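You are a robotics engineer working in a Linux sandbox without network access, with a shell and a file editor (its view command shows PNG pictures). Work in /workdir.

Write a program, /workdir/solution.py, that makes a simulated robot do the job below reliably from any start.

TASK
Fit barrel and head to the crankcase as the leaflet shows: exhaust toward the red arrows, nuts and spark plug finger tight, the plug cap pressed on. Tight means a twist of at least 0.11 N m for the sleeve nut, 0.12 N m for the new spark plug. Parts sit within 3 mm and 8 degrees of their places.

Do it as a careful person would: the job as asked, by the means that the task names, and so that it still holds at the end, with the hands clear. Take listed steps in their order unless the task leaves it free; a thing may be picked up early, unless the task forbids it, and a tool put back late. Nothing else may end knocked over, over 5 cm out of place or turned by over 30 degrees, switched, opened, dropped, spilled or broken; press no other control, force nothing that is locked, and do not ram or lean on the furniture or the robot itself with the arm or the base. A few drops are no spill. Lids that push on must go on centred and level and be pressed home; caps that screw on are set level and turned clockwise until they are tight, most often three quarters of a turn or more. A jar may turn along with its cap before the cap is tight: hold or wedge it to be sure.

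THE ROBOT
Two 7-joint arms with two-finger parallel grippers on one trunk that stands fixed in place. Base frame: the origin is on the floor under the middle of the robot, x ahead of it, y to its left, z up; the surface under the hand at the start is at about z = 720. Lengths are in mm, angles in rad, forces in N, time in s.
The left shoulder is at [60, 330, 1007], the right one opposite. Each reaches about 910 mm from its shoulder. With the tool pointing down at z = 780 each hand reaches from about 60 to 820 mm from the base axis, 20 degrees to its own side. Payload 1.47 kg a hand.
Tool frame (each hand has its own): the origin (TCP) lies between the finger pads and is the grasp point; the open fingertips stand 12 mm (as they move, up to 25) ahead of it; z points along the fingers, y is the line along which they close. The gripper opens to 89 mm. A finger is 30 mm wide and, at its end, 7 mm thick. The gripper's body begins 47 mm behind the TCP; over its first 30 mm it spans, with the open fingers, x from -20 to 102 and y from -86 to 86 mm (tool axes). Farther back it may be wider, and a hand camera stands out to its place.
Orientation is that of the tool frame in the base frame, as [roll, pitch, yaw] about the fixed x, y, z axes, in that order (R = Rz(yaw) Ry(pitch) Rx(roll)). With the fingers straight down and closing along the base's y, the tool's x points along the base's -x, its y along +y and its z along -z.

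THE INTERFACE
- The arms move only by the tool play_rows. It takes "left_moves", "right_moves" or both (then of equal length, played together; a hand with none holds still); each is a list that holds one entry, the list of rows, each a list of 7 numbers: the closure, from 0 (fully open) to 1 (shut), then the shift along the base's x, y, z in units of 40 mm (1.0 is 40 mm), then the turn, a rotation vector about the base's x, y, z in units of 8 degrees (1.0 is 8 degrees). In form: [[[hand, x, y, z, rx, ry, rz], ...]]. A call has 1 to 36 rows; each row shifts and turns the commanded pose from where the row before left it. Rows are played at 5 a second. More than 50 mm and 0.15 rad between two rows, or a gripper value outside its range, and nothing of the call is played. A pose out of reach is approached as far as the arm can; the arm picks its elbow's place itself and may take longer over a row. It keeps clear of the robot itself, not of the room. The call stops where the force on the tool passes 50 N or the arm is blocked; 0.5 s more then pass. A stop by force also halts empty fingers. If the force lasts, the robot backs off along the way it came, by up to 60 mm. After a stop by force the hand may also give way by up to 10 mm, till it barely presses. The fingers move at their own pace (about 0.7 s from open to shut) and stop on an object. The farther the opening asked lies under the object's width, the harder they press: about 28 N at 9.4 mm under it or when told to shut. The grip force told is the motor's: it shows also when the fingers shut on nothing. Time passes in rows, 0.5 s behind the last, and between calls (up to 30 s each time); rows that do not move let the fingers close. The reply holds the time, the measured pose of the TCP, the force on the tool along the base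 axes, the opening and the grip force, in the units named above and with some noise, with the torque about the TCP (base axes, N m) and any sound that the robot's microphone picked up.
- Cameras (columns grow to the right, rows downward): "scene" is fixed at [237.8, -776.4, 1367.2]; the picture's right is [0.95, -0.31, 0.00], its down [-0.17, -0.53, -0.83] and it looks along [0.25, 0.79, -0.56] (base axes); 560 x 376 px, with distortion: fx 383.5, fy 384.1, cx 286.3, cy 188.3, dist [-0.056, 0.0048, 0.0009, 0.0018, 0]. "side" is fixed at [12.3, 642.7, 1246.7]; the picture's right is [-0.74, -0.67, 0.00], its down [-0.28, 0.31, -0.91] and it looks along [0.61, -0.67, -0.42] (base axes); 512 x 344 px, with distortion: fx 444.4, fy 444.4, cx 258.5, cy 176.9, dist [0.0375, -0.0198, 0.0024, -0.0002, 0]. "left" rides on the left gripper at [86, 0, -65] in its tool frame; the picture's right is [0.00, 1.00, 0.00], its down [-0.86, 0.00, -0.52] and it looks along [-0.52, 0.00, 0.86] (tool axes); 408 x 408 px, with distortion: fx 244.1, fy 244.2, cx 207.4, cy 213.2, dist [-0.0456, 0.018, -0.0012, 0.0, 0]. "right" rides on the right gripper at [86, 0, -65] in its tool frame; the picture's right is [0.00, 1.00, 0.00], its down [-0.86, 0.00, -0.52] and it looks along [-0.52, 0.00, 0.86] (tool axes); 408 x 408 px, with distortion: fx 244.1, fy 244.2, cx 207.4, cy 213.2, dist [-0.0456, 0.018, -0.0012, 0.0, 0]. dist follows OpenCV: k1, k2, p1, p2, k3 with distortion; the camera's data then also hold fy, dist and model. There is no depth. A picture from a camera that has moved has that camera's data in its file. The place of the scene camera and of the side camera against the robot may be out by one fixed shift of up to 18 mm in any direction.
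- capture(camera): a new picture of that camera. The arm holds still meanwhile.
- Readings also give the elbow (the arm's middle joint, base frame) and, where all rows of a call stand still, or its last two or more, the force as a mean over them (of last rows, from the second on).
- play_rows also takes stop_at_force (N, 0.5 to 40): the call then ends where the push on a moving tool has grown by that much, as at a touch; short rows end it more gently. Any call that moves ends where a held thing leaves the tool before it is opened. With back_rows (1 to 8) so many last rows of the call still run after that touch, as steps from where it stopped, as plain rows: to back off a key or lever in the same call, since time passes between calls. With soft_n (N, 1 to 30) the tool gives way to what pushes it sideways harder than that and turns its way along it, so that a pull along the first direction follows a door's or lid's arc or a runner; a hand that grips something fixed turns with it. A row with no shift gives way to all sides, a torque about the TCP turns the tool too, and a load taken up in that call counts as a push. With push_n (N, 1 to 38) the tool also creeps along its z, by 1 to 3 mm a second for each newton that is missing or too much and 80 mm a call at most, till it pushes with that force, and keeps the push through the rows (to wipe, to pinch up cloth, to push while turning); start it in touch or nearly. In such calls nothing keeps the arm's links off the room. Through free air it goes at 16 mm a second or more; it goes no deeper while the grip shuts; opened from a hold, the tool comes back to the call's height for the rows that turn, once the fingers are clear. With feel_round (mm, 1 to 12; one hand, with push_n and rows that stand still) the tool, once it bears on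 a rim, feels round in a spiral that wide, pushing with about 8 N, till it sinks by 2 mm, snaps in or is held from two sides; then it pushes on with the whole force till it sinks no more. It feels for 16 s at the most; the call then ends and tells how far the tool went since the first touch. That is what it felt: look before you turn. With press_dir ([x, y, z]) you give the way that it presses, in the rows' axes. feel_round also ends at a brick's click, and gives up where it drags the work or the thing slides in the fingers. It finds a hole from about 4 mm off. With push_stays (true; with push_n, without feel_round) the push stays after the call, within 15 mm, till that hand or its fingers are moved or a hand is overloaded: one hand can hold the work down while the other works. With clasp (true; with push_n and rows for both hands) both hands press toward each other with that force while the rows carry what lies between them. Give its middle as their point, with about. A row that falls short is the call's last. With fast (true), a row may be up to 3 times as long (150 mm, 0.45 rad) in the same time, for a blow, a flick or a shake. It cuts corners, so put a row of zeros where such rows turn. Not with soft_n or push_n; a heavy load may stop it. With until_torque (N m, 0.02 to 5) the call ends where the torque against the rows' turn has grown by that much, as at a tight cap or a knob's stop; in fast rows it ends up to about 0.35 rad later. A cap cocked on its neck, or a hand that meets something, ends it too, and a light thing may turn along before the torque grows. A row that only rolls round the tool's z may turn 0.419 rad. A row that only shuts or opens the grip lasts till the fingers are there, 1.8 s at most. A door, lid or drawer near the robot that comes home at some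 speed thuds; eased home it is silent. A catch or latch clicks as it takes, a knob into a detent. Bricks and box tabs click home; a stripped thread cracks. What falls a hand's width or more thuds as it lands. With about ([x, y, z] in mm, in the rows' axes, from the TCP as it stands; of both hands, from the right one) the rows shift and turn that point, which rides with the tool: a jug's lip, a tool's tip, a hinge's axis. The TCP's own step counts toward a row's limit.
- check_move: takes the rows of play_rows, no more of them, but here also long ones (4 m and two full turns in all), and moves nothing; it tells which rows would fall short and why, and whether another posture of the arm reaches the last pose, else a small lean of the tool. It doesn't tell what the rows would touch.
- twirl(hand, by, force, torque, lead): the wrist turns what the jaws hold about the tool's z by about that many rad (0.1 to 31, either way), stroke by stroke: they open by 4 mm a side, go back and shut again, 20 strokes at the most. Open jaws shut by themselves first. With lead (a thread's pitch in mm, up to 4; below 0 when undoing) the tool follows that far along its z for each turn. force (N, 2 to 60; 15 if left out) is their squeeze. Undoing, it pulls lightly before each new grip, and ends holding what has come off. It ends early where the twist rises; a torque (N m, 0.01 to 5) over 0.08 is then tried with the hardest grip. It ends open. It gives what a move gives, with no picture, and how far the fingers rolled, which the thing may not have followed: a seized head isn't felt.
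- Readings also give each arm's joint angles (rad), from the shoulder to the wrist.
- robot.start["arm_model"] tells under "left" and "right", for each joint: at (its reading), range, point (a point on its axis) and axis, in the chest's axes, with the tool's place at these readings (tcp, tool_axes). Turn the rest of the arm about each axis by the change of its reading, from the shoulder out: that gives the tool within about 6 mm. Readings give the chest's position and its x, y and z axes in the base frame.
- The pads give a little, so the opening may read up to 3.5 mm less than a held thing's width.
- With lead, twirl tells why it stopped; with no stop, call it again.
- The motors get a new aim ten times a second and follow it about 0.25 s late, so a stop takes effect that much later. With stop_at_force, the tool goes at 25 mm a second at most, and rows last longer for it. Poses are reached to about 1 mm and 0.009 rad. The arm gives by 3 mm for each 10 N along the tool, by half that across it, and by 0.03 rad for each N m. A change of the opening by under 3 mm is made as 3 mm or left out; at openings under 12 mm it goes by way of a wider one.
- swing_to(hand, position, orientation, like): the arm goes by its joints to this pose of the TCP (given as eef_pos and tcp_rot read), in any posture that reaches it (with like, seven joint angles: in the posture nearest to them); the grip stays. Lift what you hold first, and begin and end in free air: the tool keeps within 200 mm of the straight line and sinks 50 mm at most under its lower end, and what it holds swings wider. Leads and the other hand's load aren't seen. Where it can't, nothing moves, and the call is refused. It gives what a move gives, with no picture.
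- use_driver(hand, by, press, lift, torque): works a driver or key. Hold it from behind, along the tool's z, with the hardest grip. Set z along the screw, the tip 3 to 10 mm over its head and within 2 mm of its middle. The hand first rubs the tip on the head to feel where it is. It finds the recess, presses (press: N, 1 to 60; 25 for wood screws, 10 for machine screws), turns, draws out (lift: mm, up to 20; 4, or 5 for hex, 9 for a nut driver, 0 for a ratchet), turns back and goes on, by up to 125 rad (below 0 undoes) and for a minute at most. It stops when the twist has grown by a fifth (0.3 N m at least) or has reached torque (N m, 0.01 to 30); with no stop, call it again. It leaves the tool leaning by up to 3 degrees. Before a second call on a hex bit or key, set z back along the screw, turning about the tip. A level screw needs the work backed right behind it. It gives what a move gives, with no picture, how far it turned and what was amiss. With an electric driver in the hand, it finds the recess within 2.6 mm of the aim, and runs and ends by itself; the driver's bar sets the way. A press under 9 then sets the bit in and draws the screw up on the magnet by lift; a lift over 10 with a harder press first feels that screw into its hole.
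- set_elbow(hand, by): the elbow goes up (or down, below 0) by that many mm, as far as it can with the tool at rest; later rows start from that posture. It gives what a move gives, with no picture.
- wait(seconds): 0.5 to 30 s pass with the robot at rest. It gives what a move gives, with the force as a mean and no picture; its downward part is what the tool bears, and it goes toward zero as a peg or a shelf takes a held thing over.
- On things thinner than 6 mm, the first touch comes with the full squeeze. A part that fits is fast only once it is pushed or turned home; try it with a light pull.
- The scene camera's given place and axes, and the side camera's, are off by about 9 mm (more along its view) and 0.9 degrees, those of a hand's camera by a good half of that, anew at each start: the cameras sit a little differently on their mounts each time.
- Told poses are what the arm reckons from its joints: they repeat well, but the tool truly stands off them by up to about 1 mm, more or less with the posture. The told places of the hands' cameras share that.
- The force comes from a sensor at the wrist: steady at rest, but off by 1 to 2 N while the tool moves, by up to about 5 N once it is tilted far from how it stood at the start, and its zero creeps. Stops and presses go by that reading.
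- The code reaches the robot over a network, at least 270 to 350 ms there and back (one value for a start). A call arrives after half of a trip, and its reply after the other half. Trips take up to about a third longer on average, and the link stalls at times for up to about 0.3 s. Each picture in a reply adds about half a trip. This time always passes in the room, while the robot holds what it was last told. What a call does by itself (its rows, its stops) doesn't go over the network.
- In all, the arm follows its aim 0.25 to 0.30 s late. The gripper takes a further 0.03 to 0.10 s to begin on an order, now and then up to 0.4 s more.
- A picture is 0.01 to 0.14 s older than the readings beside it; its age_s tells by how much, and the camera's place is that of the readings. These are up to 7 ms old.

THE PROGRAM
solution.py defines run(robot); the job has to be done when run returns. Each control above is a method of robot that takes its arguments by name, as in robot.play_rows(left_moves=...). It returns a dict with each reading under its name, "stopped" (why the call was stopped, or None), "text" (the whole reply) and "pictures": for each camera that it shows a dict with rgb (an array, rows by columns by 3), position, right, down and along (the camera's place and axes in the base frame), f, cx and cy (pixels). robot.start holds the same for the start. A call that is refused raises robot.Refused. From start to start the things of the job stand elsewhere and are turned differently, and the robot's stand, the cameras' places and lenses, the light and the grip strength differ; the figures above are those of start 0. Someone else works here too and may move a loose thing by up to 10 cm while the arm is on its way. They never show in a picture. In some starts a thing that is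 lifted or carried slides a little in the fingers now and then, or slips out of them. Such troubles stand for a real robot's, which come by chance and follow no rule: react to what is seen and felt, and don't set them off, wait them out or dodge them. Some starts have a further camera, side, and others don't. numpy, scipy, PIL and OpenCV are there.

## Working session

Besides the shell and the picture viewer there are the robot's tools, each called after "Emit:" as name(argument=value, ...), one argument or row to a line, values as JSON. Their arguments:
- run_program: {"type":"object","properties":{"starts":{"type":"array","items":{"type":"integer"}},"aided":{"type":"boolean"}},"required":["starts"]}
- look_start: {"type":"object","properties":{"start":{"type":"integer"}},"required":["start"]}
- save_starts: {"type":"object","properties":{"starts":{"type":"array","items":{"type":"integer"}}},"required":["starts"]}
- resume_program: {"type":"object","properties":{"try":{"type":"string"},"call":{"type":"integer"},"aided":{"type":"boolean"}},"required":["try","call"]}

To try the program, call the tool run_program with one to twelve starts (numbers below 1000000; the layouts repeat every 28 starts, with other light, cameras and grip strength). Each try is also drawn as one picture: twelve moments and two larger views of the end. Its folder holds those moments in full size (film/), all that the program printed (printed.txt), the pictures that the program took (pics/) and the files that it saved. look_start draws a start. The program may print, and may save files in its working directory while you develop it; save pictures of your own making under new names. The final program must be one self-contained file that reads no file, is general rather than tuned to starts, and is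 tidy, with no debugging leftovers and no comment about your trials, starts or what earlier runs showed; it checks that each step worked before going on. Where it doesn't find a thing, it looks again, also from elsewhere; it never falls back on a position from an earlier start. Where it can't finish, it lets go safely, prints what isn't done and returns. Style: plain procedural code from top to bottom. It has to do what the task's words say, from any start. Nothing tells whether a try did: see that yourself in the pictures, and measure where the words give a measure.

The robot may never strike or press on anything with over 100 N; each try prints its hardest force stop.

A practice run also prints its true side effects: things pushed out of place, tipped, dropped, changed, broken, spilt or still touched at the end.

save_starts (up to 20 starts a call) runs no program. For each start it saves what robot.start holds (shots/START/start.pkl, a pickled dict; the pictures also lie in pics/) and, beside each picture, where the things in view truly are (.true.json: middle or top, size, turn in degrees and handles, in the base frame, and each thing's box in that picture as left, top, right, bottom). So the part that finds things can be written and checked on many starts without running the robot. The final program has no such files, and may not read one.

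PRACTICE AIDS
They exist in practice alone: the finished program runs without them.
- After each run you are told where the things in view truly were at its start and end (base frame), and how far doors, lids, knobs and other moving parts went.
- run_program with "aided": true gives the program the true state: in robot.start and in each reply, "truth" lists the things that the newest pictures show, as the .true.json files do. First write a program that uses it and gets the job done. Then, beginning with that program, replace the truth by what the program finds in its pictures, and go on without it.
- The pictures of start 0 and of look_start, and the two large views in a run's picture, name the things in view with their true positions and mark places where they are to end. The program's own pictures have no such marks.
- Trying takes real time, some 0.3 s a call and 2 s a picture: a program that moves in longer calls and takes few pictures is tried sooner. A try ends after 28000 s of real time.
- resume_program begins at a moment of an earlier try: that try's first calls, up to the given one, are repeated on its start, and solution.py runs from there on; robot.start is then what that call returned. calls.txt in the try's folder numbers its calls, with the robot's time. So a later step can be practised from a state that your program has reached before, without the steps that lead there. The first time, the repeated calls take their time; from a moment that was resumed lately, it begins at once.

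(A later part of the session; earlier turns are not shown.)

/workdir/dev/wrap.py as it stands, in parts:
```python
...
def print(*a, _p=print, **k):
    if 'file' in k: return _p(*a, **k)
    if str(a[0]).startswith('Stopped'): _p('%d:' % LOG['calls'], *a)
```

Emit:
run_program(
  starts=[1962,1964,1966,1967,1968,1970,1973,1974,1975,1976,1977,1978],
  aided=false,
)

```text
start 1962: the program ran to its end; ended at 2315 s after 1239 calls; force stops 0; side effects: none; picture: runs/051_start1962/film.png
truly, at the start (base frame, mm): base gasket middle [563.0, 210.0, 745.0], turned -90.0 degrees; cylinder barrel middle [426.0, 205.0, 773.0], turned -90.0 degrees; head gasket middle [563.0, 325.0, 745.0], turned -90.0 degrees; finned head middle [396.0, 325.0, 751.0], turned -153.0 degrees; washer middle [563.0, -135.0, 743.0], turned -90.0 degrees; washer middle [563.0, -185.0, 743.0], turned -90.0 degrees; washer middle [563.0, -235.0, 743.0], turned -90.0 degrees; washer middle [563.0, -285.0, 743.0], turned -90.0 degrees; sleeve nut middle [466.0, -130.0, 739.0], turned 145.0 degrees; sleeve nut middle [608.0, -11.0, 739.0], turned 50.0 degrees; sleeve nut middle [421.0, -279.0, 739.0], turned -104.0 degrees; sleeve nut middle [460.0, -329.0, 739.0], turned 137.0 degrees; new spark plug middle [390.0, -73.0, 742.0], turned 103.0 degrees; plug cap middle [353.0, -204.0, 742.0], turned -116.0 degrees; crankcase middle [493.0, 25.0, 835.0], turned -90.0 degrees; leaflet middle [742.0, 215.0, 995.0], turned -90.0 degrees
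truly, at the end (base frame, mm): base gasket middle [493.0, 25.0, 829.0], turned -90.0 degrees; cylinder barrel middle [481.0, 25.0, 860.0], turned -90.0 degrees; head gasket middle [494.0, 25.0, 902.0], turned -91.0 degrees; finned head middle [493.0, 25.0, 922.0], turned 90.0 degrees; sleeve nut middle [466.0, -2.0, 936.0], turned 179.0 degrees; sleeve nut middle [520.0, 52.0, 936.0], turned -142.0 degrees; sleeve nut middle [466.0, 52.0, 936.0], turned -162.0 degrees; sleeve nut middle [520.0, -2.0, 936.0], turned 109.0 degrees; new spark plug middle [493.0, 25.0, 962.0], turned 127.0 degrees; plug cap middle [493.0, 25.0, 990.0], turned -118.0 degrees; spark plug middle [641.0, 551.0, 926.0], turned -90.0 degrees; clutch cover middle [456.0, -667.0, 740.0], turned -90.0 degrees
the left arm did not get where it was sent (stopped (left hand): the held thing left the tool; the commanded pose is now the measured one)
swing_to was refused: it found no way there; nothing moved
the left hand did not get where it was sent (stopped in row 3 (left hand): the held thing left the tool; the commanded pose is now the measured one)
the left hand did not get where it was sent (stopped in row 5 (left hand): the held thing left the tool; the commanded pose is now the measured one)
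the left arm did not get where it was sent (stopped (left hand): the held thing left the tool; the commanded pose is now the measured one)

start 1964: the program ran to its end; ended at 2552 s after 1214 calls; force stops 0; side effects: none; picture: runs/051_start1964/film.png
truly, at the start (base frame, mm): base gasket middle [763.0, 210.0, 745.0], turned -90.0 degrees; cylinder barrel middle [553.0, 157.0, 773.0], turned 4.0 degrees; head gasket middle [763.0, 325.0, 745.0], turned -90.0 degrees; finned head middle [601.0, 364.0, 751.0], turned -16.0 degrees; washer middle [763.0, -135.0, 743.0], turned -90.0 degrees; washer middle [763.0, -185.0, 743.0], turned -90.0 degrees; washer middle [763.0, -235.0, 743.0], turned -90.0 degrees; washer middle [763.0, -285.0, 743.0], turned -90.0 degrees; sleeve nut middle [575.0, -314.0, 739.0], turned -31.0 degrees; sleeve nut middle [571.0, -140.0, 739.0], turned 20.0 degrees; sleeve nut middle [838.0, -187.0, 734.0], turned 0.0 degrees; sleeve nut middle [667.0, -129.0, 739.0], turned 146.0 degrees; new spark plug middle [558.0, 35.0, 742.0], turned -153.0 degrees; plug cap middle [690.0, -250.0, 742.0], turned 59.0 degrees; crankcase middle [693.0, 25.0, 835.0], turned -90.0 degrees
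truly, at the end (base frame, mm): base gasket middle [693.0, 25.0, 829.0], turned -90.0 degrees; cylinder barrel middle [681.0, 25.0, 860.0], turned -90.0 degrees; head gasket middle [693.0, 25.0, 902.0], turned -91.0 degrees; finned head middle [693.0, 26.0, 922.0], turned -91.0 degrees; washer middle [666.0, -1.0, 918.0], turned -80.0 degrees; washer middle [720.0, -2.0, 918.0], turned -31.0 degrees; washer middle [666.0, 53.0, 918.0], turned -6.0 degrees; washer middle [720.0, 53.0, 918.0], turned -5.0 degrees; sleeve nut middle [720.0, -2.0, 936.0], turned 138.0 degrees; sleeve nut middle [666.0, 52.0, 936.0], turned 137.0 degrees; sleeve nut middle [666.0, -2.0, 936.0], turned -103.0 degrees; sleeve nut middle [720.0, 52.0, 936.0], turned -138.0 degrees; new spark plug middle [693.0, 26.0, 962.0], turned -130.0 degrees; plug cap middle [693.0, 26.0, 990.0], turned -179.0 degrees
the right arm did not get where it was sent (stopped (right hand): the held thing left the tool; the commanded pose is now the measured one)

start 1966: the program ran to its end; ended at 1940 s after 986 calls; force stops 0; side effects: none; picture: runs/051_start1966/film.png
truly, at the start (base frame, mm): base gasket middle [563.0, 210.0, 745.0], turned -90.0 degrees; cylinder barrel middle [372.0, 201.0, 773.0], turned 113.0 degrees; head gasket middle [563.0, 325.0, 745.0], turned -90.0 degrees; finned head middle [381.0, 382.0, 751.0], turned 73.0 degrees; washer middle [563.0, -135.0, 743.0], turned -90.0 degrees; washer middle [563.0, -185.0, 743.0], turned -90.0 degrees; washer middle [563.0, -235.0, 743.0], turned -90.0 degrees; washer middle [563.0, -285.0, 743.0], turned -90.0 degrees; sleeve nut middle [432.0, -294.0, 739.0], turned 164.0 degrees; sleeve nut middle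 [338.0, -203.0, 739.0], turned -154.0 degrees; sleeve nut middle [348.0, -45.0, 739.0], turned 91.0 degrees; sleeve nut middle [368.0, -97.0, 739.0], turned 103.0 degrees; new spark plug middle [453.0, -328.0, 742.0], turned 49.0 degrees; plug cap middle [550.0, -363.0, 742.0], turned -91.0 degrees; crankcase middle [493.0, 25.0, 835.0], turned -90.0 degrees; leaflet middle [726.0, 217.0, 995.0], turned -91.0 degrees
truly, at the end (base frame, mm): base gasket middle [494.0, 25.0, 829.0], turned -90.0 degrees; cylinder barrel middle [481.0, 25.0, 860.0], turned -91.0 degrees; head gasket middle [494.0, 25.0, 902.0], turned -90.0 degrees; finned head middle [494.0, 25.0, 922.0], turned 90.0 degrees; washer middle [520.0, -2.0, 918.0], turned -106.0 degrees; washer middle [467.0, 52.0, 918.0], turned -81.0 degrees; washer middle [466.0, -2.0, 918.0], turned -68.0 degrees; washer middle [520.0, 52.0, 918.0], turned -32.0 degrees; sleeve nut middle [520.0, -2.0, 936.0], turned 110.0 degrees; sleeve nut middle [466.0, -2.0, 936.0], turned 109.0 degrees; sleeve nut middle [520.0, 52.0, 936.0], turned 111.0 degrees; sleeve nut middle [466.0, 52.0, 936.0], turned 110.0 degrees; new spark plug middle [494.0, 25.0, 962.0], turned 119.0 degrees; plug cap middle [494.0, 25.0, 990.0], turned 109.0 degrees; clutch cover middle [456.0, -667.0, 740.0], turned -90.0 degrees; spark plug middle [641.0, 551.0, 926.0], turned -90.0 degrees

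start 1967: the program ran to its end; ended at 2587 s after 1256 calls; force stops 0; side effects: none; picture: runs/051_start1967/film.png
truly, at the start (base frame, mm): base gasket middle [763.0, 210.0, 745.0], turned -90.0 degrees; cylinder barrel middle [625.0, 205.0, 773.0], turned -90.0 degrees; head gasket middle [763.0, 325.0, 745.0], turned -90.0 degrees; finned head middle [614.0, 386.0, 751.0], turned -59.0 degrees; washer middle [763.0, -235.0, 743.0], turned -90.0 degrees; washer middle [763.0, -285.0, 743.0], turned -90.0 degrees; sleeve nut middle [671.0, -212.0, 739.0], turned 33.0 degrees; sleeve nut middle [564.0, 96.0, 739.0], turned -58.0 degrees; sleeve nut middle [538.0, -76.0, 739.0], turned -156.0 degrees; sleeve nut middle [584.0, -290.0, 739.0], turned 12.0 degrees; new spark plug middle [730.0, -330.0, 742.0], turned 154.0 degrees; plug cap middle [568.0, -228.0, 742.0], turned 120.0 degrees; clutch cover middle [656.0, -667.0, 740.0], turned -90.0 degrees
truly, at the end (base frame, mm): base gasket middle [693.0, 24.0, 829.0], turned -90.0 degrees; cylinder barrel middle [681.0, 25.0, 860.0], turned -90.0 degrees; head gasket middle [694.0, 25.0, 902.0], turned -89.0 degrees; finned head middle [694.0, 25.0, 922.0], turned -90.0 degrees; washer middle [667.0, 52.0, 918.0], turned -45.0 degrees; washer middle [721.0, -2.0, 918.0], turned -76.0 degrees; washer middle [720.0, 52.0, 918.0], turned -54.0 degrees; washer middle [666.0, -2.0, 918.0], turned 19.0 degrees; sleeve nut middle [720.0, 52.0, 936.0], turned -138.0 degrees; sleeve nut middle [666.0, -2.0, 936.0], turned -147.0 degrees; sleeve nut middle [666.0, 52.0, 936.0], turned 143.0 degrees; sleeve nut middle [720.0, -2.0, 936.0], turned 139.0 degrees; new spark plug middle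 [694.0, 25.0, 962.0], turned -159.0 degrees; plug cap middle [694.0, 25.0, 990.0], turned -155.0 degrees
the barrel cannot be fitted in this grip
the barrel cannot be fitted in this grip

start 1968: the program ran to its end; ended at 1742 s after 928 calls; force stops 0; side effects: none; picture: runs/051_start1968/film.png
truly, at the start (base frame, mm): base gasket middle [563.0, 210.0, 745.0], turned -90.0 degrees; cylinder barrel middle [426.0, 205.0, 773.0], turned -90.0 degrees; head gasket middle [563.0, 325.0, 745.0], turned -90.0 degrees; finned head middle [384.0, 379.0, 751.0], turned 58.0 degrees; washer middle [563.0, -135.0, 743.0], turned -90.0 degrees; washer middle [563.0, -185.0, 743.0], turned -90.0 degrees; washer middle [563.0, -235.0, 743.0], turned -90.0 degrees; washer middle [563.0, -285.0, 743.0], turned -90.0 degrees; sleeve nut middle [363.0, -113.0, 739.0], turned 129.0 degrees; sleeve nut middle [501.0, -242.0, 739.0], turned 16.0 degrees; sleeve nut middle [330.0, -157.0, 739.0], turned 129.0 degrees; sleeve nut middle [465.0, -241.0, 739.0], turned 54.0 degrees; new spark plug middle [448.0, -351.0, 742.0], turned -140.0 degrees; plug cap middle [496.0, -161.0, 742.0], turned 106.0 degrees; crankcase middle [493.0, 25.0, 835.0], turned -90.0 degrees; leaflet middle [742.0, 215.0, 995.0], turned -90.0 degrees
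truly, at the end (base frame, mm): base gasket middle [493.0, 25.0, 829.0], turned -89.0 degrees; cylinder barrel middle [480.0, 25.0, 860.0], turned -90.0 degrees; head gasket middle [492.0, 25.0, 902.0], turned -90.0 degrees; finned head middle [493.0, 24.0, 922.0], turned 90.0 degrees; washer middle [520.0, -2.0, 918.0], turned 32.0 degrees; washer middle [465.0, -2.0, 918.0], turned -166.0 degrees; washer middle [466.0, 52.0, 918.0], turned -122.0 degrees; washer middle [520.0, 51.0, 918.0], turned -135.0 degrees; sleeve nut middle [466.0, 52.0, 936.0], turned 107.0 degrees; sleeve nut middle [520.0, 52.0, 936.0], turned 110.0 degrees; sleeve nut middle [466.0, -2.0, 936.0], turned -120.0 degrees; sleeve nut middle [520.0, -2.0, 936.0], turned 106.0 degrees; new spark plug middle [493.0, 24.0, 962.0], turned 128.0 degrees; plug cap middle [493.0, 24.0, 990.0], turned 132.0 degrees; clutch cover middle [456.0, -667.0, 740.0], turned -90.0 degrees; spark plug middle [641.0, 551.0, 926.0], turned -90.0 degrees

start 1970: the program ran to its end; ended at 2083 s after 1080 calls; force stops 0; side effects: none; picture: runs/051_start1970/film.png
truly, at the start (base frame, mm): base gasket middle [663.0, 160.0, 745.0], turned -90.0 degrees; cylinder barrel middle [526.0, 155.0, 773.0], turned -90.0 degrees; head gasket middle [663.0, 275.0, 745.0], turned -90.0 degrees; finned head middle [480.0, 292.0, 751.0], turned 170.0 degrees; washer middle [663.0, -185.0, 743.0], turned -90.0 degrees; washer middle [663.0, -235.0, 743.0], turned -90.0 degrees; washer middle [663.0, -285.0, 743.0], turned -90.0 degrees; washer middle [663.0, -335.0, 743.0], turned -90.0 degrees; sleeve nut middle [734.0, 32.0, 736.0], turned 1.0 degrees; sleeve nut middle [691.0, -28.0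, 739.0], turned -18.0 degrees; sleeve nut middle [476.0, -362.0, 739.0], turned -30.0 degrees; sleeve nut middle [523.0, -343.0, 739.0], turned -87.0 degrees; new spark plug middle [449.0, -251.0, 742.0], turned -152.0 degrees; plug cap middle [464.0, -142.0, 742.0], turned -178.0 degrees
truly, at the end (base frame, mm): base gasket middle [594.0, -25.0, 829.0], turned -90.0 degrees; cylinder barrel middle [582.0, -25.0, 860.0], turned -90.0 degrees; head gasket middle [595.0, -25.0, 902.0], turned -90.0 degrees; finned head middle [595.0, -25.0, 922.0], turned 89.0 degrees; washer middle [621.0, 2.0, 918.0], turned -81.0 degrees; washer middle [568.0, 2.0, 918.0], turned -81.0 degrees; washer middle [567.0, -52.0, 918.0], turned -4.0 degrees; washer middle [621.0, -53.0, 918.0], turned -4.0 degrees; sleeve nut middle [567.0, -52.0, 936.0], turned 153.0 degrees; sleeve nut middle [621.0, 2.0, 936.0], turned -147.0 degrees; sleeve nut middle [567.0, 2.0, 936.0], turned -70.0 degrees; sleeve nut middle [621.0, -52.0, 936.0], turned 111.0 degrees; new spark plug middle [595.0, -25.0, 962.0], turned -134.0 degrees; plug cap middle [595.0, -25.0, 990.0], turned -121.0 degrees
the head is not where it was
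the left arm did not get where it was sent (stopped (left hand): the held thing left the tool; the commanded pose is now the measured one)
the right arm did not get where it was sent (stopped (right hand): the held thing left the tool; the commanded pose is now the measured one)

start 1973: the program ran to its end; ended at 2117 s after 1149 calls; force stops 0; side effects: none; picture: runs/051_start1973/film.png
truly, at the start (base frame, mm): base gasket middle [663.0, 110.0, 745.0], turned -90.0 degrees; cylinder barrel middle [537.0, 153.0, 773.0], turned -107.0 degrees; head gasket middle [663.0, 225.0, 745.0], turned -90.0 degrees; finned head middle [469.0, 286.0, 751.0], turned 82.0 degrees; washer middle [663.0, -235.0, 743.0], turned -90.0 degrees; washer middle [663.0, -285.0, 743.0], turned -90.0 degrees; washer middle [663.0, -335.0, 743.0], turned -90.0 degrees; washer middle [663.0, -385.0, 743.0], turned -90.0 degrees; sleeve nut middle [702.0, -282.0, 739.0], turned -91.0 degrees; sleeve nut middle [492.0, -232.0, 739.0], turned 89.0 degrees; sleeve nut middle [434.0, -89.0, 739.0], turned -72.0 degrees; sleeve nut middle [712.0, -174.0, 739.0], turned -77.0 degrees; new spark plug middle [538.0, -428.0, 742.0], turned -175.0 degrees; plug cap middle [586.0, -191.0, 742.0], turned 164.0 degrees
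truly, at the end (base frame, mm): base gasket middle [594.0, -77.0, 829.0], turned -90.0 degrees; cylinder barrel middle [581.0, -76.0, 860.0], turned -90.0 degrees; head gasket middle [593.0, -76.0, 902.0], turned -91.0 degrees; finned head middle [593.0, -76.0, 922.0], turned -90.0 degrees; washer middle [621.0, -103.0, 918.0], turned -124.0 degrees; washer middle [567.0, -103.0, 918.0], turned -109.0 degrees; washer middle [567.0, -49.0, 918.0], turned -124.0 degrees; washer middle [621.0, -50.0, 918.0], turned -136.0 degrees; sleeve nut middle [567.0, -49.0, 936.0], turned 95.0 degrees; sleeve nut middle [621.0, -103.0, 936.0], turned 110.0 degrees; sleeve nut middle [621.0, -49.0, 936.0], turned -143.0 degrees; sleeve nut middle [567.0, -103.0, 936.0], turned -164.0 degrees; new spark plug middle [593.0, -76.0, 962.0], turned 96.0 degrees; plug cap middle [593.0, -76.0, 990.0], turned -27.0 degrees
the left arm did not get where it was sent (stopped (left hand): the held thing left the tool; the commanded pose is now the measured one)
the cap is not where it was
the left hand did not get where it was sent (stopped in row 3 (left hand): the held thing left the tool; the commanded pose is now the measured one)

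start 1974: the program ran to its end; ended at 1875 s after 956 calls; force stops 0; side effects: none; picture: runs/051_start1974/film.png
truly, at the start (base frame, mm): base gasket middle [613.0, 260.0, 745.0], turned -90.0 degrees; cylinder barrel middle [408.0, 265.0, 773.0], turned 74.0 degrees; head gasket middle [613.0, 375.0, 745.0], turned -90.0 degrees; finned head middle [511.0, 422.0, 751.0], turned -176.0 degrees; washer middle [613.0, -85.0, 743.0], turned -90.0 degrees; washer middle [613.0, -135.0, 743.0], turned -90.0 degrees; washer middle [613.0, -185.0, 743.0], turned -90.0 degrees; washer middle [613.0, -235.0, 743.0], turned -90.0 degrees; sleeve nut middle [552.0, -196.0, 739.0], turned -79.0 degrees; sleeve nut middle [484.0, -151.0, 739.0], turned 90.0 degrees; sleeve nut middle [696.0, -31.0, 727.0], turned -22.0 degrees; sleeve nut middle [641.0, -278.0, 739.0], turned 64.0 degrees; new spark plug middle [611.0, -326.0, 731.0], turned -91.0 degrees; plug cap middle [565.0, -269.0, 742.0], turned 62.0 degrees; crankcase middle [543.0, 75.0, 835.0], turned -90.0 degrees
truly, at the end (base frame, mm): base gasket middle [543.0, 75.0, 829.0], turned -90.0 degrees; cylinder barrel middle [530.0, 75.0, 860.0], turned -90.0 degrees; head gasket middle [543.0, 75.0, 902.0], turned -90.0 degrees; finned head middle [544.0, 75.0, 922.0], turned 90.0 degrees; sleeve nut middle [570.0, 102.0, 936.0], turned 43.0 degrees; sleeve nut middle [570.0, 48.0, 936.0], turned 112.0 degrees; sleeve nut middle [516.0, 48.0, 936.0], turned 47.0 degrees; sleeve nut middle [516.0, 102.0, 936.0], turned 123.0 degrees; new spark plug middle [544.0, 75.0, 962.0], turned 62.0 degrees; plug cap middle [544.0, 75.0, 990.0], turned 126.0 degrees; clutch cover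 middle [506.0, -617.0, 740.0], turned -90.0 degrees
the nut is not where it was

start 1975: the program ran to its end; ended at 2672 s after 1305 calls; force stops 0; side effects: none; picture: runs/051_start1975/film.png
truly, at the start (base frame, mm): base gasket middle [763.0, 210.0, 745.0], turned -90.0 degrees; cylinder barrel middle [607.0, 237.0, 773.0], turned -32.0 degrees; head gasket middle [763.0, 325.0, 745.0], turned -90.0 degrees; finned head middle [662.0, 390.0, 751.0], turned 88.0 degrees; washer middle [763.0, -135.0, 743.0], turned -90.0 degrees; washer middle [763.0, -185.0, 743.0], turned -90.0 degrees; washer middle [763.0, -235.0, 743.0], turned -90.0 degrees; washer middle [763.0, -285.0, 743.0], turned -90.0 degrees; sleeve nut middle [733.0, -100.0, 739.0], turned -48.0 degrees; sleeve nut middle [823.0, -193.0, 739.0], turned 33.0 degrees; sleeve nut middle [763.0, -357.0, 739.0], turned 56.0 degrees; sleeve nut middle [741.0, -320.0, 739.0], turned 72.0 degrees; new spark plug middle [552.0, 37.0, 742.0], turned 92.0 degrees; plug cap middle [591.0, -136.0, 742.0], turned 53.0 degrees; crankcase middle [693.0, 25.0, 835.0], turned -90.0 degrees; engine board middle [663.0, 25.0, 734.0], turned -90.0 degrees
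truly, at the end (base frame, mm): base gasket middle [694.0, 25.0, 829.0], turned -89.0 degrees; cylinder barrel middle [681.0, 25.0, 860.0], turned -90.0 degrees; head gasket middle [693.0, 25.0, 902.0], turned -90.0 degrees; finned head middle [693.0, 25.0, 922.0], turned 90.0 degrees; washer middle [720.0, -1.0, 918.0], turned -168.0 degrees; washer middle [666.0, -2.0, 918.0], turned -89.0 degrees; washer middle [720.0, 53.0, 918.0], turned -15.0 degrees; washer middle [667.0, 52.0, 918.0], turned -48.0 degrees; sleeve nut middle [720.0, -2.0, 936.0], turned 138.0 degrees; sleeve nut middle [666.0, 52.0, 936.0], turned -179.0 degrees; sleeve nut middle [666.0, -2.0, 936.0], turned 123.0 degrees; sleeve nut middle [720.0, 52.0, 936.0], turned -140.0 degrees; new spark plug middle [693.0, 25.0, 962.0], turned -126.0 degrees; plug cap middle [693.0, 25.0, 990.0], turned -149.0 degrees
the right hand did not get where it was sent (stopped in row 3 (right hand): the held thing left the tool; the commanded pose is now the measured one)
the right hand did not get where it was sent (stopped in row 4 (right hand): the held thing left the tool; the commanded pose is now the measured one)

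start 1976: the program ran to its end; ended at 1649 s after 910 calls; force stops 0; side effects: none; picture: runs/051_start1976/film.png
truly, at the start (base frame, mm): base gasket middle [563.0, 210.0, 745.0], turned -90.0 degrees; cylinder barrel middle [425.0, 205.0, 773.0], turned -90.0 degrees; head gasket middle [563.0, 325.0, 745.0], turned -90.0 degrees; finned head middle [423.0, 368.0, 751.0], turned -84.0 degrees; washer middle [563.0, -135.0, 743.0], turned -90.0 degrees; washer middle [563.0, -185.0, 743.0], turned -90.0 degrees; washer middle [563.0, -235.0, 743.0], turned -90.0 degrees; washer middle [563.0, -285.0, 743.0], turned -90.0 degrees; sleeve nut middle [605.0, -111.0, 739.0], turned -89.0 degrees; sleeve nut middle [456.0, -300.0, 739.0], turned 3.0 degrees; sleeve nut middle [497.0, -358.0, 739.0], turned 156.0 degrees; sleeve nut middle [639.0, -230.0, 734.0], turned 0.0 degrees; new spark plug middle [339.0, -51.0, 742.0], turned 88.0 degrees; plug cap middle [392.0, -38.0, 742.0], turned -8.0 degrees; leaflet middle [742.0, 215.0, 995.0], turned -90.0 degrees; crankcase middle [493.0, 25.0, 835.0], turned -90.0 degrees
truly, at the end (base frame, mm): base gasket middle [493.0, 25.0, 829.0], turned -90.0 degrees; cylinder barrel middle [481.0, 25.0, 860.0], turned -90.0 degrees; head gasket middle [493.0, 26.0, 902.0], turned -90.0 degrees; finned head middle [493.0, 25.0, 922.0], turned -91.0 degrees; sleeve nut middle [520.0, -2.0, 936.0], turned -113.0 degrees; sleeve nut middle [520.0, 52.0, 936.0], turned -54.0 degrees; sleeve nut middle [466.0, 52.0, 936.0], turned 106.0 degrees; sleeve nut middle [466.0, -2.0, 936.0], turned 106.0 degrees; new spark plug middle [493.0, 25.0, 962.0], turned 125.0 degrees; plug cap middle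 [493.0, 25.0, 990.0], turned 112.0 degrees; spark plug middle [641.0, 551.0, 926.0], turned -90.0 degrees; clutch cover middle [456.0, -667.0, 740.0], turned -90.0 degrees
the nut is not where it was

start 1977: the program ran to its end; ended at 1838 s after 955 calls; force stops 0; side effects: none; picture: runs/051_start1977/film.png
truly, at the start (base frame, mm): base gasket middle [713.0, 160.0, 745.0], turned -90.0 degrees; cylinder barrel middle [545.0, 147.0, 773.0], turned -11.0 degrees; head gasket middle [713.0, 275.0, 745.0], turned -90.0 degrees; finned head middle [562.0, 292.0, 751.0], turned 70.0 degrees; washer middle [713.0, -185.0, 743.0], turned -90.0 degrees; washer middle [713.0, -235.0, 743.0], turned -90.0 degrees; washer middle [713.0, -285.0, 743.0], turned -90.0 degrees; washer middle [713.0, -335.0, 743.0], turned -90.0 degrees; sleeve nut middle [515.0, -274.0, 739.0], turned 84.0 degrees; sleeve nut middle [632.0, -137.0, 739.0], turned -83.0 degrees; sleeve nut middle [588.0, -378.0, 739.0], turned 95.0 degrees; sleeve nut middle [683.0, -373.0, 739.0], turned 110.0 degrees; new spark plug middle [720.0, -378.0, 742.0], turned 102.0 degrees; plug cap middle [626.0, -402.0, 742.0], turned 34.0 degrees; crankcase middle [643.0, -25.0, 835.0], turned -90.0 degrees
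truly, at the end (base frame, mm): base gasket middle [643.0, -26.0, 829.0], turned -89.0 degrees; cylinder barrel middle [630.0, -26.0, 860.0], turned -90.0 degrees; head gasket middle [643.0, -26.0, 902.0], turned -90.0 degrees; finned head middle [643.0, -26.0, 922.0], turned 90.0 degrees; washer middle [670.0, -53.0, 918.0], turned -126.0 degrees; washer middle [616.0, 1.0, 918.0], turned -129.0 degrees; washer middle [670.0, 1.0, 918.0], turned -126.0 degrees; washer middle [616.0, -53.0, 918.0], turned -166.0 degrees; sleeve nut middle [616.0, 1.0, 936.0], turned 113.0 degrees; sleeve nut middle [616.0, -53.0, 936.0], turned -142.0 degrees; sleeve nut middle [670.0, -53.0, 936.0], turned 124.0 degrees; sleeve nut middle [670.0, 1.0, 936.0], turned 128.0 degrees; new spark plug middle [643.0, -26.0, 962.0], turned 144.0 degrees; plug cap middle [643.0, -26.0, 990.0], turned 123.0 degrees

start 1978: the program ran to its end; ended at 1825 s after 933 calls; force stops 0; side effects: none; picture: runs/051_start1978/film.png
truly, at the start (base frame, mm): base gasket middle [663.0, 160.0, 745.0], turned -90.0 degrees; cylinder barrel middle [483.0, 156.0, 773.0], turned -16.0 degrees; head gasket middle [663.0, 275.0, 745.0], turned -90.0 degrees; finned head middle [543.0, 290.0, 751.0], turned -90.0 degrees; washer middle [663.0, -185.0, 743.0], turned -90.0 degrees; washer middle [663.0, -235.0, 743.0], turned -90.0 degrees; washer middle [663.0, -285.0, 743.0], turned -90.0 degrees; washer middle [663.0, -335.0, 743.0], turned -90.0 degrees; sleeve nut middle [451.0, -297.0, 739.0], turned -13.0 degrees; sleeve nut middle [648.0, 93.0, 739.0], turned -20.0 degrees; sleeve nut middle [547.0, -401.0, 739.0], turned -49.0 degrees; sleeve nut middle [717.0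, -253.0, 739.0], turned 26.0 degrees; new spark plug middle [498.0, -239.0, 742.0], turned -107.0 degrees; plug cap middle [538.0, -158.0, 742.0], turned 137.0 degrees; crankcase middle [593.0, -25.0, 835.0], turned -90.0 degrees; engine board middle [563.0, -25.0, 734.0], turned -90.0 degrees
truly, at the end (base frame, mm): base gasket middle [593.0, -25.0, 829.0], turned -90.0 degrees; cylinder barrel middle [581.0, -25.0, 860.0], turned -91.0 degrees; finned head middle [594.0, -25.0, 922.0], turned -90.0 degrees; washer middle [566.0, -52.0, 918.0], turned -15.0 degrees; washer middle [566.0, 2.0, 918.0], turned 10.0 degrees; washer middle [620.0, -52.0, 918.0], turned -6.0 degrees; washer middle [620.0, 2.0, 918.0], turned -16.0 degrees; sleeve nut middle [566.0, 2.0, 936.0], turned 110.0 degrees; sleeve nut middle [620.0, 2.0, 936.0], turned 125.0 degrees; sleeve nut middle [620.0, -52.0, 936.0], turned 108.0 degrees; sleeve nut middle [566.0, -52.0, 936.0], turned -152.0 degrees; new spark plug middle [594.0, -25.0, 962.0], turned 118.0 degrees; plug cap middle [594.0, -25.0, 990.0], turned 133.0 degrees
```

View /workdir/runs/051_start1978/film.png

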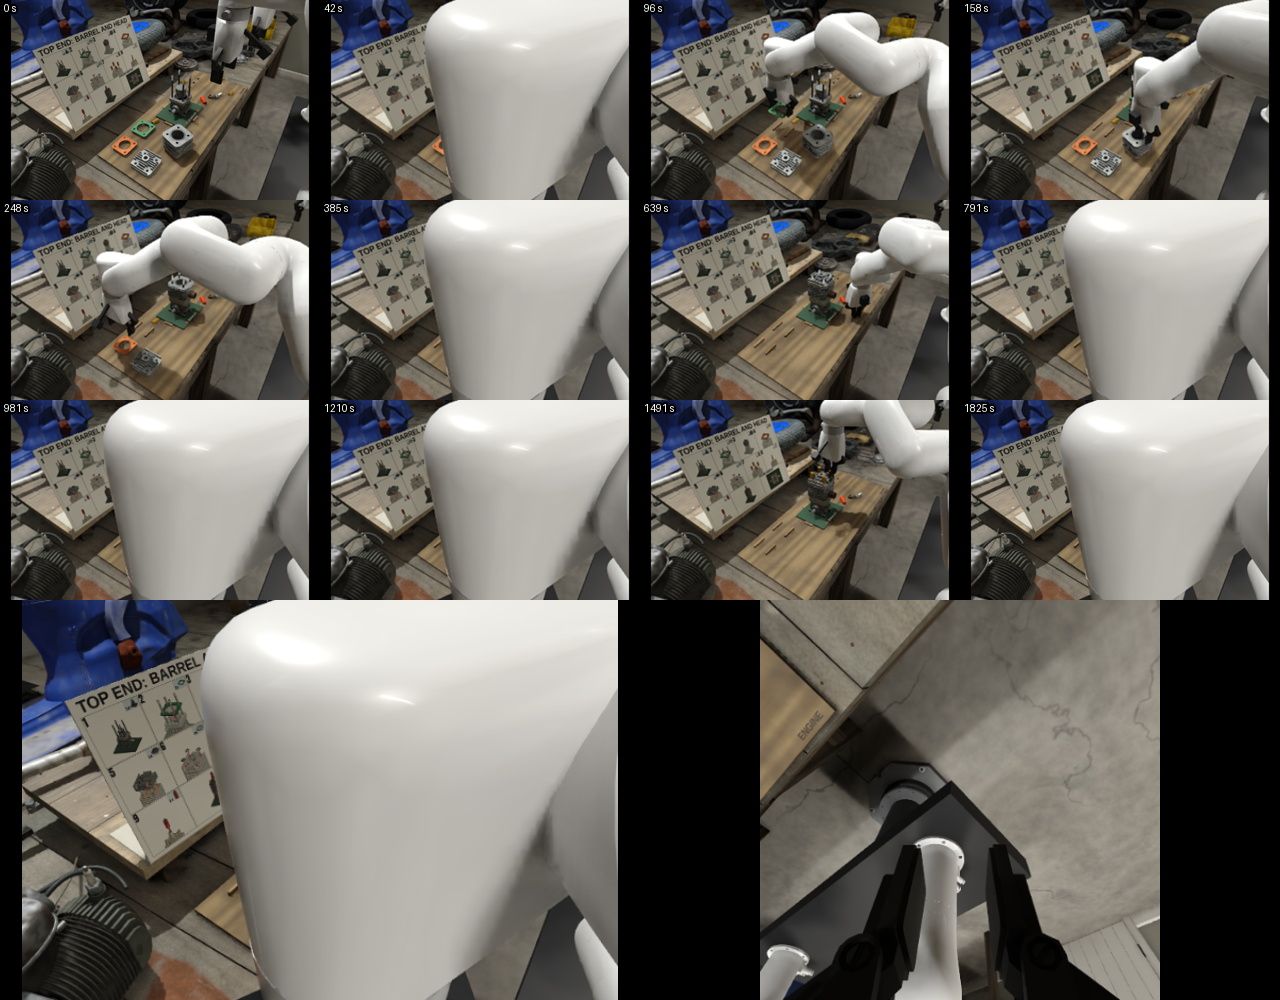

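View /workdir/runs/051_start1962/film.png

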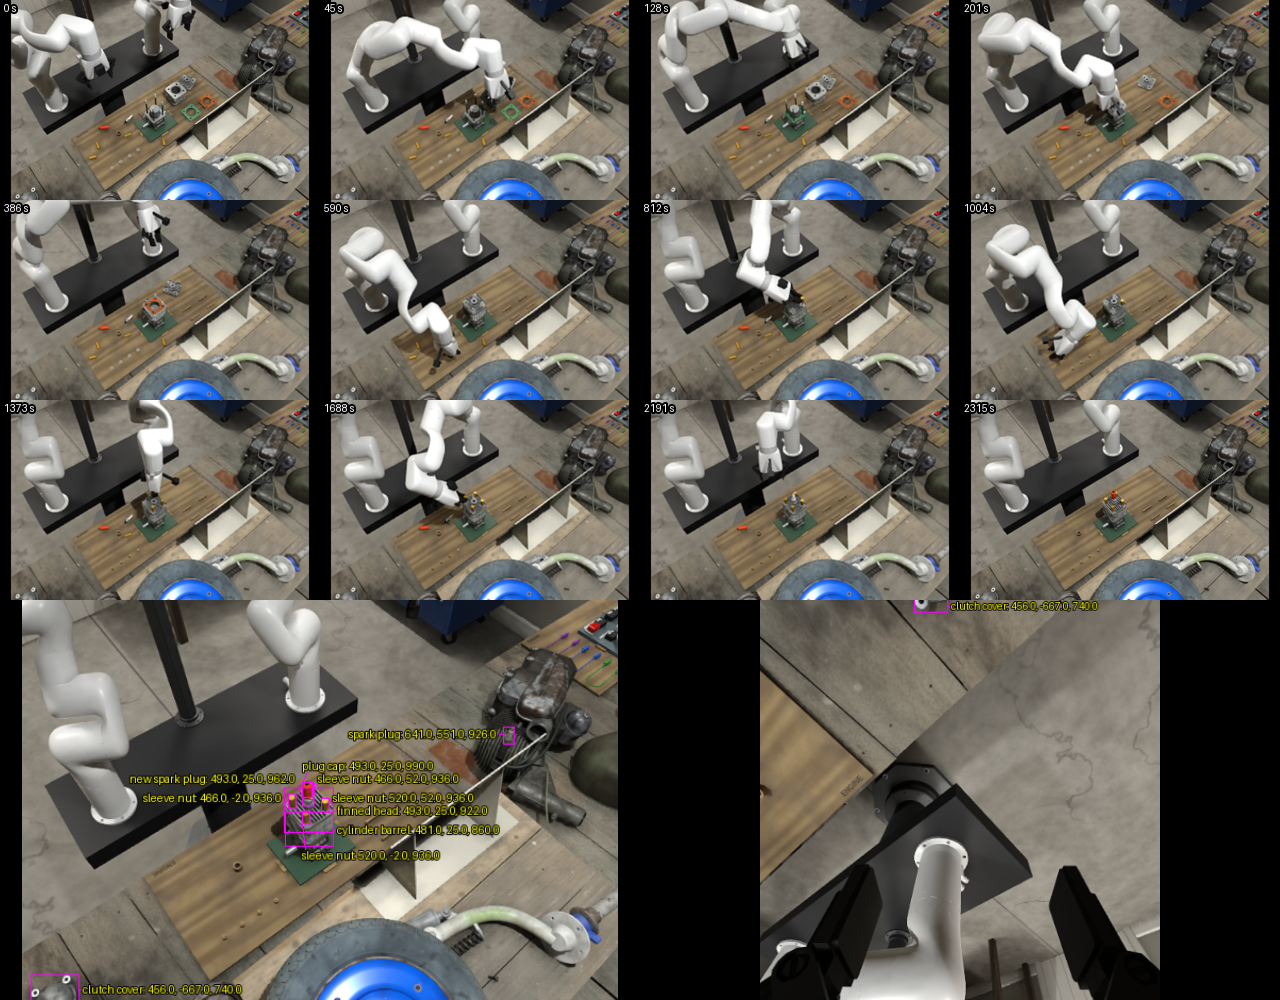

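```bash
cd /workdir; ls runs/051_start1962 | head; ls runs/051_start1962/pics | wc -l; cat dev/plain.py; head -c 1500 runs/051_start1962/calls.txt; for d in runs/051_start*; do echo $d $(grep -c "left the tool" $d/printed.txt) $(grep -ci "not done" $d/printed.txt); done
```

```text
calls.txt
film
film.png
pics
printed.txt
solution.py
294
"""views of a run of the final build: plain(run) -> view(call, width)"""
exec(open('/workdir/dev/dv.py').read())
import json
def plain(run):
    s=int(run.split('start')[1]);S=pickle.load(open('/workdir/shots/%d/start.pkl'%s,'rb'));run='/workdir/runs/'+run
    calls=[int(l.split()[0]) for l in open(run+'/calls.txt') if 'capture' in l]
    files=sorted([f for f in glob.glob(run+'/pics/*.png') if not os.path.basename(f).startswith('000')],key=lambda f:int(os.path.basename(f).split('_')[0]))
    m=dict(zip(calls,files));nominal={};W['now']=S
    for h in HANDS:
        v=as_view(S['pictures'][h]);p,R=pose(h);nominal[h]=(R.T@(v['place']-p),R.T@v['axes'])
    def view(call,width=OPEN):
        f=m[call];j=json.load(open(f[:-3]+'json'));j['rgb']=cv2.imread(f)[:,:,::-1];v=as_view(j);h=f[:-4].split('_')[-1]
        R=v['axes']@nominal[h][1].T;v.update(hand=h,tool=(v['place']-R@nominal[h][0],R),width=width)
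        if h in W['mount']: mount(v,*W['mount'][h])
        hide_fingers(v);return v
    return view,m
1 0.2 s capture
2 0.8 s capture
3 1.3 s capture
4 1.8 s capture
5 5.9 s swing_to
6 8.9 s swing_to
7 9.2 s capture
8 10.7 s play_rows
9 12.1 s swing_to
10 13.2 s play_rows
11 13.6 s capture
12 15.0 s play_rows
13 16.4 s swing_to
14 18.5 s swing_to
15 20.6 s swing_to
16 24.6 s swing_to
17 25.0 s capture
18 26.4 s play_rows
19 27.9 s swing_to
20 29.0 s play_rows
21 29.4 s capture
22 31.1 s play_rows
23 32.6 s swing_to
24 34.8 s swing_to
25 35.2 s capture
26 38.0 s swing_to
27 38.4 s capture
28 41.5 s swing_to
29 41.9 s capture
30 44.8 s play_rows
31 47.0 s swing_to
32 49.1 s swing_to
33 49.4 s capture
34 53.3 s swing_to
35 53.7 s capture
36 57.2 s swing_to
37 57.5 s capture
38 61.6 s swing_to
39 63.3 s swing_to
40 65.2 s play_rows
41 65.5 s capture
42 66.8 s play_rows
43 68.1 s play_rows
44 71.4 s play_rows
45 73.2 s play_rows
46 74.8 s play_rows
47 75.1 s capture
48 77.2 s play_rows
49 79.7 s swing_to
50 82.3 s swing_to
51 83.6 s play_rows
52 84.0 s capture
53 85.4 s play_rows
54 86.5 s play_rows
55 87.6 s play_rows
56 88.7 s play_rows
57 89.8 s play_rows
58 90.9 s play_rows
59 92.0 s play_rows
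60 93.1 s play_rows
61 94.4 s play_rows
62 95.8 s play_rows
63 97.3 s play_rows
64 98.8 s play_rows
65 100.3 s play_rows
66 101.8 s play_rows
67 103.3 s play_rows
68 104.8 s play_rows
69 113.9 s play_rows
70 115.2 s play_rows
71 115.5 s capture
72 117.8 s play_rows
73 119.9 s play_rows
74 121.3 s play_rows
75 123.0 s swing_to
76 123.3 s capture
77 125.6 s swing_to
78 126.0 s capture
79 1runs/051_start1962 4 0
runs/051_start1964 1 0
runs/051_start1966 0 0
runs/051_start1967 0 0
runs/051_start1968 0 0
runs/051_start1970 2 0
runs/051_start1973 2 0
runs/051_start1974 0 0
runs/051_start1975 2 0
runs/051_start1976 0 0
runs/051_start1977 0 0
runs/051_start1978 0 0
```

```bash
cd /workdir && cat > /tmp/sheet.py <<'E'
import glob,os,cv2,numpy as np
def pics(d):
    return sorted([f for f in glob.glob(d+'/pics/*.png')],key=lambda f:int(os.path.basename(f).split('_')[0]))
T=[]
for d in sorted(glob.glob('runs/051_start*')):
    f=[x for x in pics(d) if x.endswith(('left.png','right.png'))][-1]
    im=cv2.resize(cv2.imread(f),(400,400));cv2.putText(im,d[-4:],(5,22),0,.8,(0,255,255),2);T.append(im)
cv2.imwrite('/tmp/last12.png',np.vstack([np.hstack(T[i:i+4]) for i in (0,4,8)]))
d='runs/051_start1978'
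caps=[float(l.split()[1]) for l in open(d+'/calls.txt') if 'capture' in l]
P=[x for x in pics(d) if not os.path.basename(x).startswith('000')]
S=[(t,f) for t,f in zip(caps,P) if 262<t<420]
print(len(caps),len(P),len(S))
T=[]
for t,f in S[:24]:
    im=cv2.resize(cv2.imread(f),(260,260));cv2.putText(im,'%d s'%t,(5,22),0,.7,(0,255,255),2);T.append(im)
while len(T)%6:T.append(T[0]*0)
cv2.imwrite('/tmp/g1978.png',np.vstack([np.hstack(T[i:i+6]) for i in range(0,len(T),6)]))
E
python /tmp/sheet.py; cmp solution.py runs/051_start1978/solution.py && echo same; sed -n '/^def tighten/,/^def [a-su-z]/p' solution.py | head -90; sed -n 1930,2011p solution.py
```

```text
100 100 12
same
        jaws(hand, min(opening(hand) + 9, OPEN))


def recover(name, place):
    """After a trouble: frees the hand, lays down what it can take again, and looks at the loose parts anew.

    A part that left the fingers over its place counts as being on there, unless it is found lying about."""
    step = len(W['wanted'])
    over_place = W['held'] and np.linalg.norm((load_pose()[0] - place)[:2]) < 10
    get_clear()
    if over_place and not W['held']:
        W['placed'] = step
    if W['placed'] == step:
        W['built'][step] = room_taken(name, place, 9)
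    if W['held'] and name not in HOLDERS and ('radius' in KINDS[name] or by_its_ends(W['held']) or W['shuffle'] % 2 == 0):
        lay_down(place)
    if not W['held']:
        survey()
        if name.endswith('gasket') and not loose(name):
            W['loose'] += cocked_gasket(name)
        if name == 'nut' and len(loose(name)) < W['wanted'].count(name):
            W['loose'][:0] = nut_on_fins()
        if step in W['built'] and len(loose(name)) >= W['wanted'].count(name):
            if 'radius' not in KINDS[name] or not shows_in_place(name, place, 14):
                del W['built'][step]


def look_round():
    for attempt in range(3):
        try:
            W['shuffle'] = float(attempt)
            if 'exhaust' not in W:
                find_engine()
            return survey()
        except Trouble as trouble:
            print(trouble)
    raise Trouble('the work was not found')


def do_job():
    while W['wanted']:
        name = W['wanted'][0]
        place = at(*STUDS[4 - W['wanted'].count(name)]) if name in ('washer', 'nut') else at(0, 0, 0)
        for attempt in range(10):
            try:
                W['shuffle'] = float(attempt)
                if attempt:
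                    recover(name, place)
                install(name, place)
                break
            except (Trouble, ValueError, IndexError) as trouble:
                print(trouble)
        else:
            raise Trouble('the %s could not be fitted' % name)
        W['wanted'].pop(0)


def finish():
    """Lays down what is still held, and takes both arms out of the way."""
    try:
        if W['held']:
            get_clear()
        if W['held']:
            lay_down(at(0, 0, 0))
    except Trouble as trouble:
        print(trouble)
    for hand in sorted(HANDS, key=lambda hand: hand != W['busy']):
        try:
            park(hand)
        except Trouble as trouble:
            print(trouble)


def run(robot):
    begin(robot)
    try:
        look_round()
        do_job()
    except Trouble as trouble:
        print('Stopped: %s. Not done: %s.' % (trouble, ', '.join(W['wanted'])))
    finish()
```

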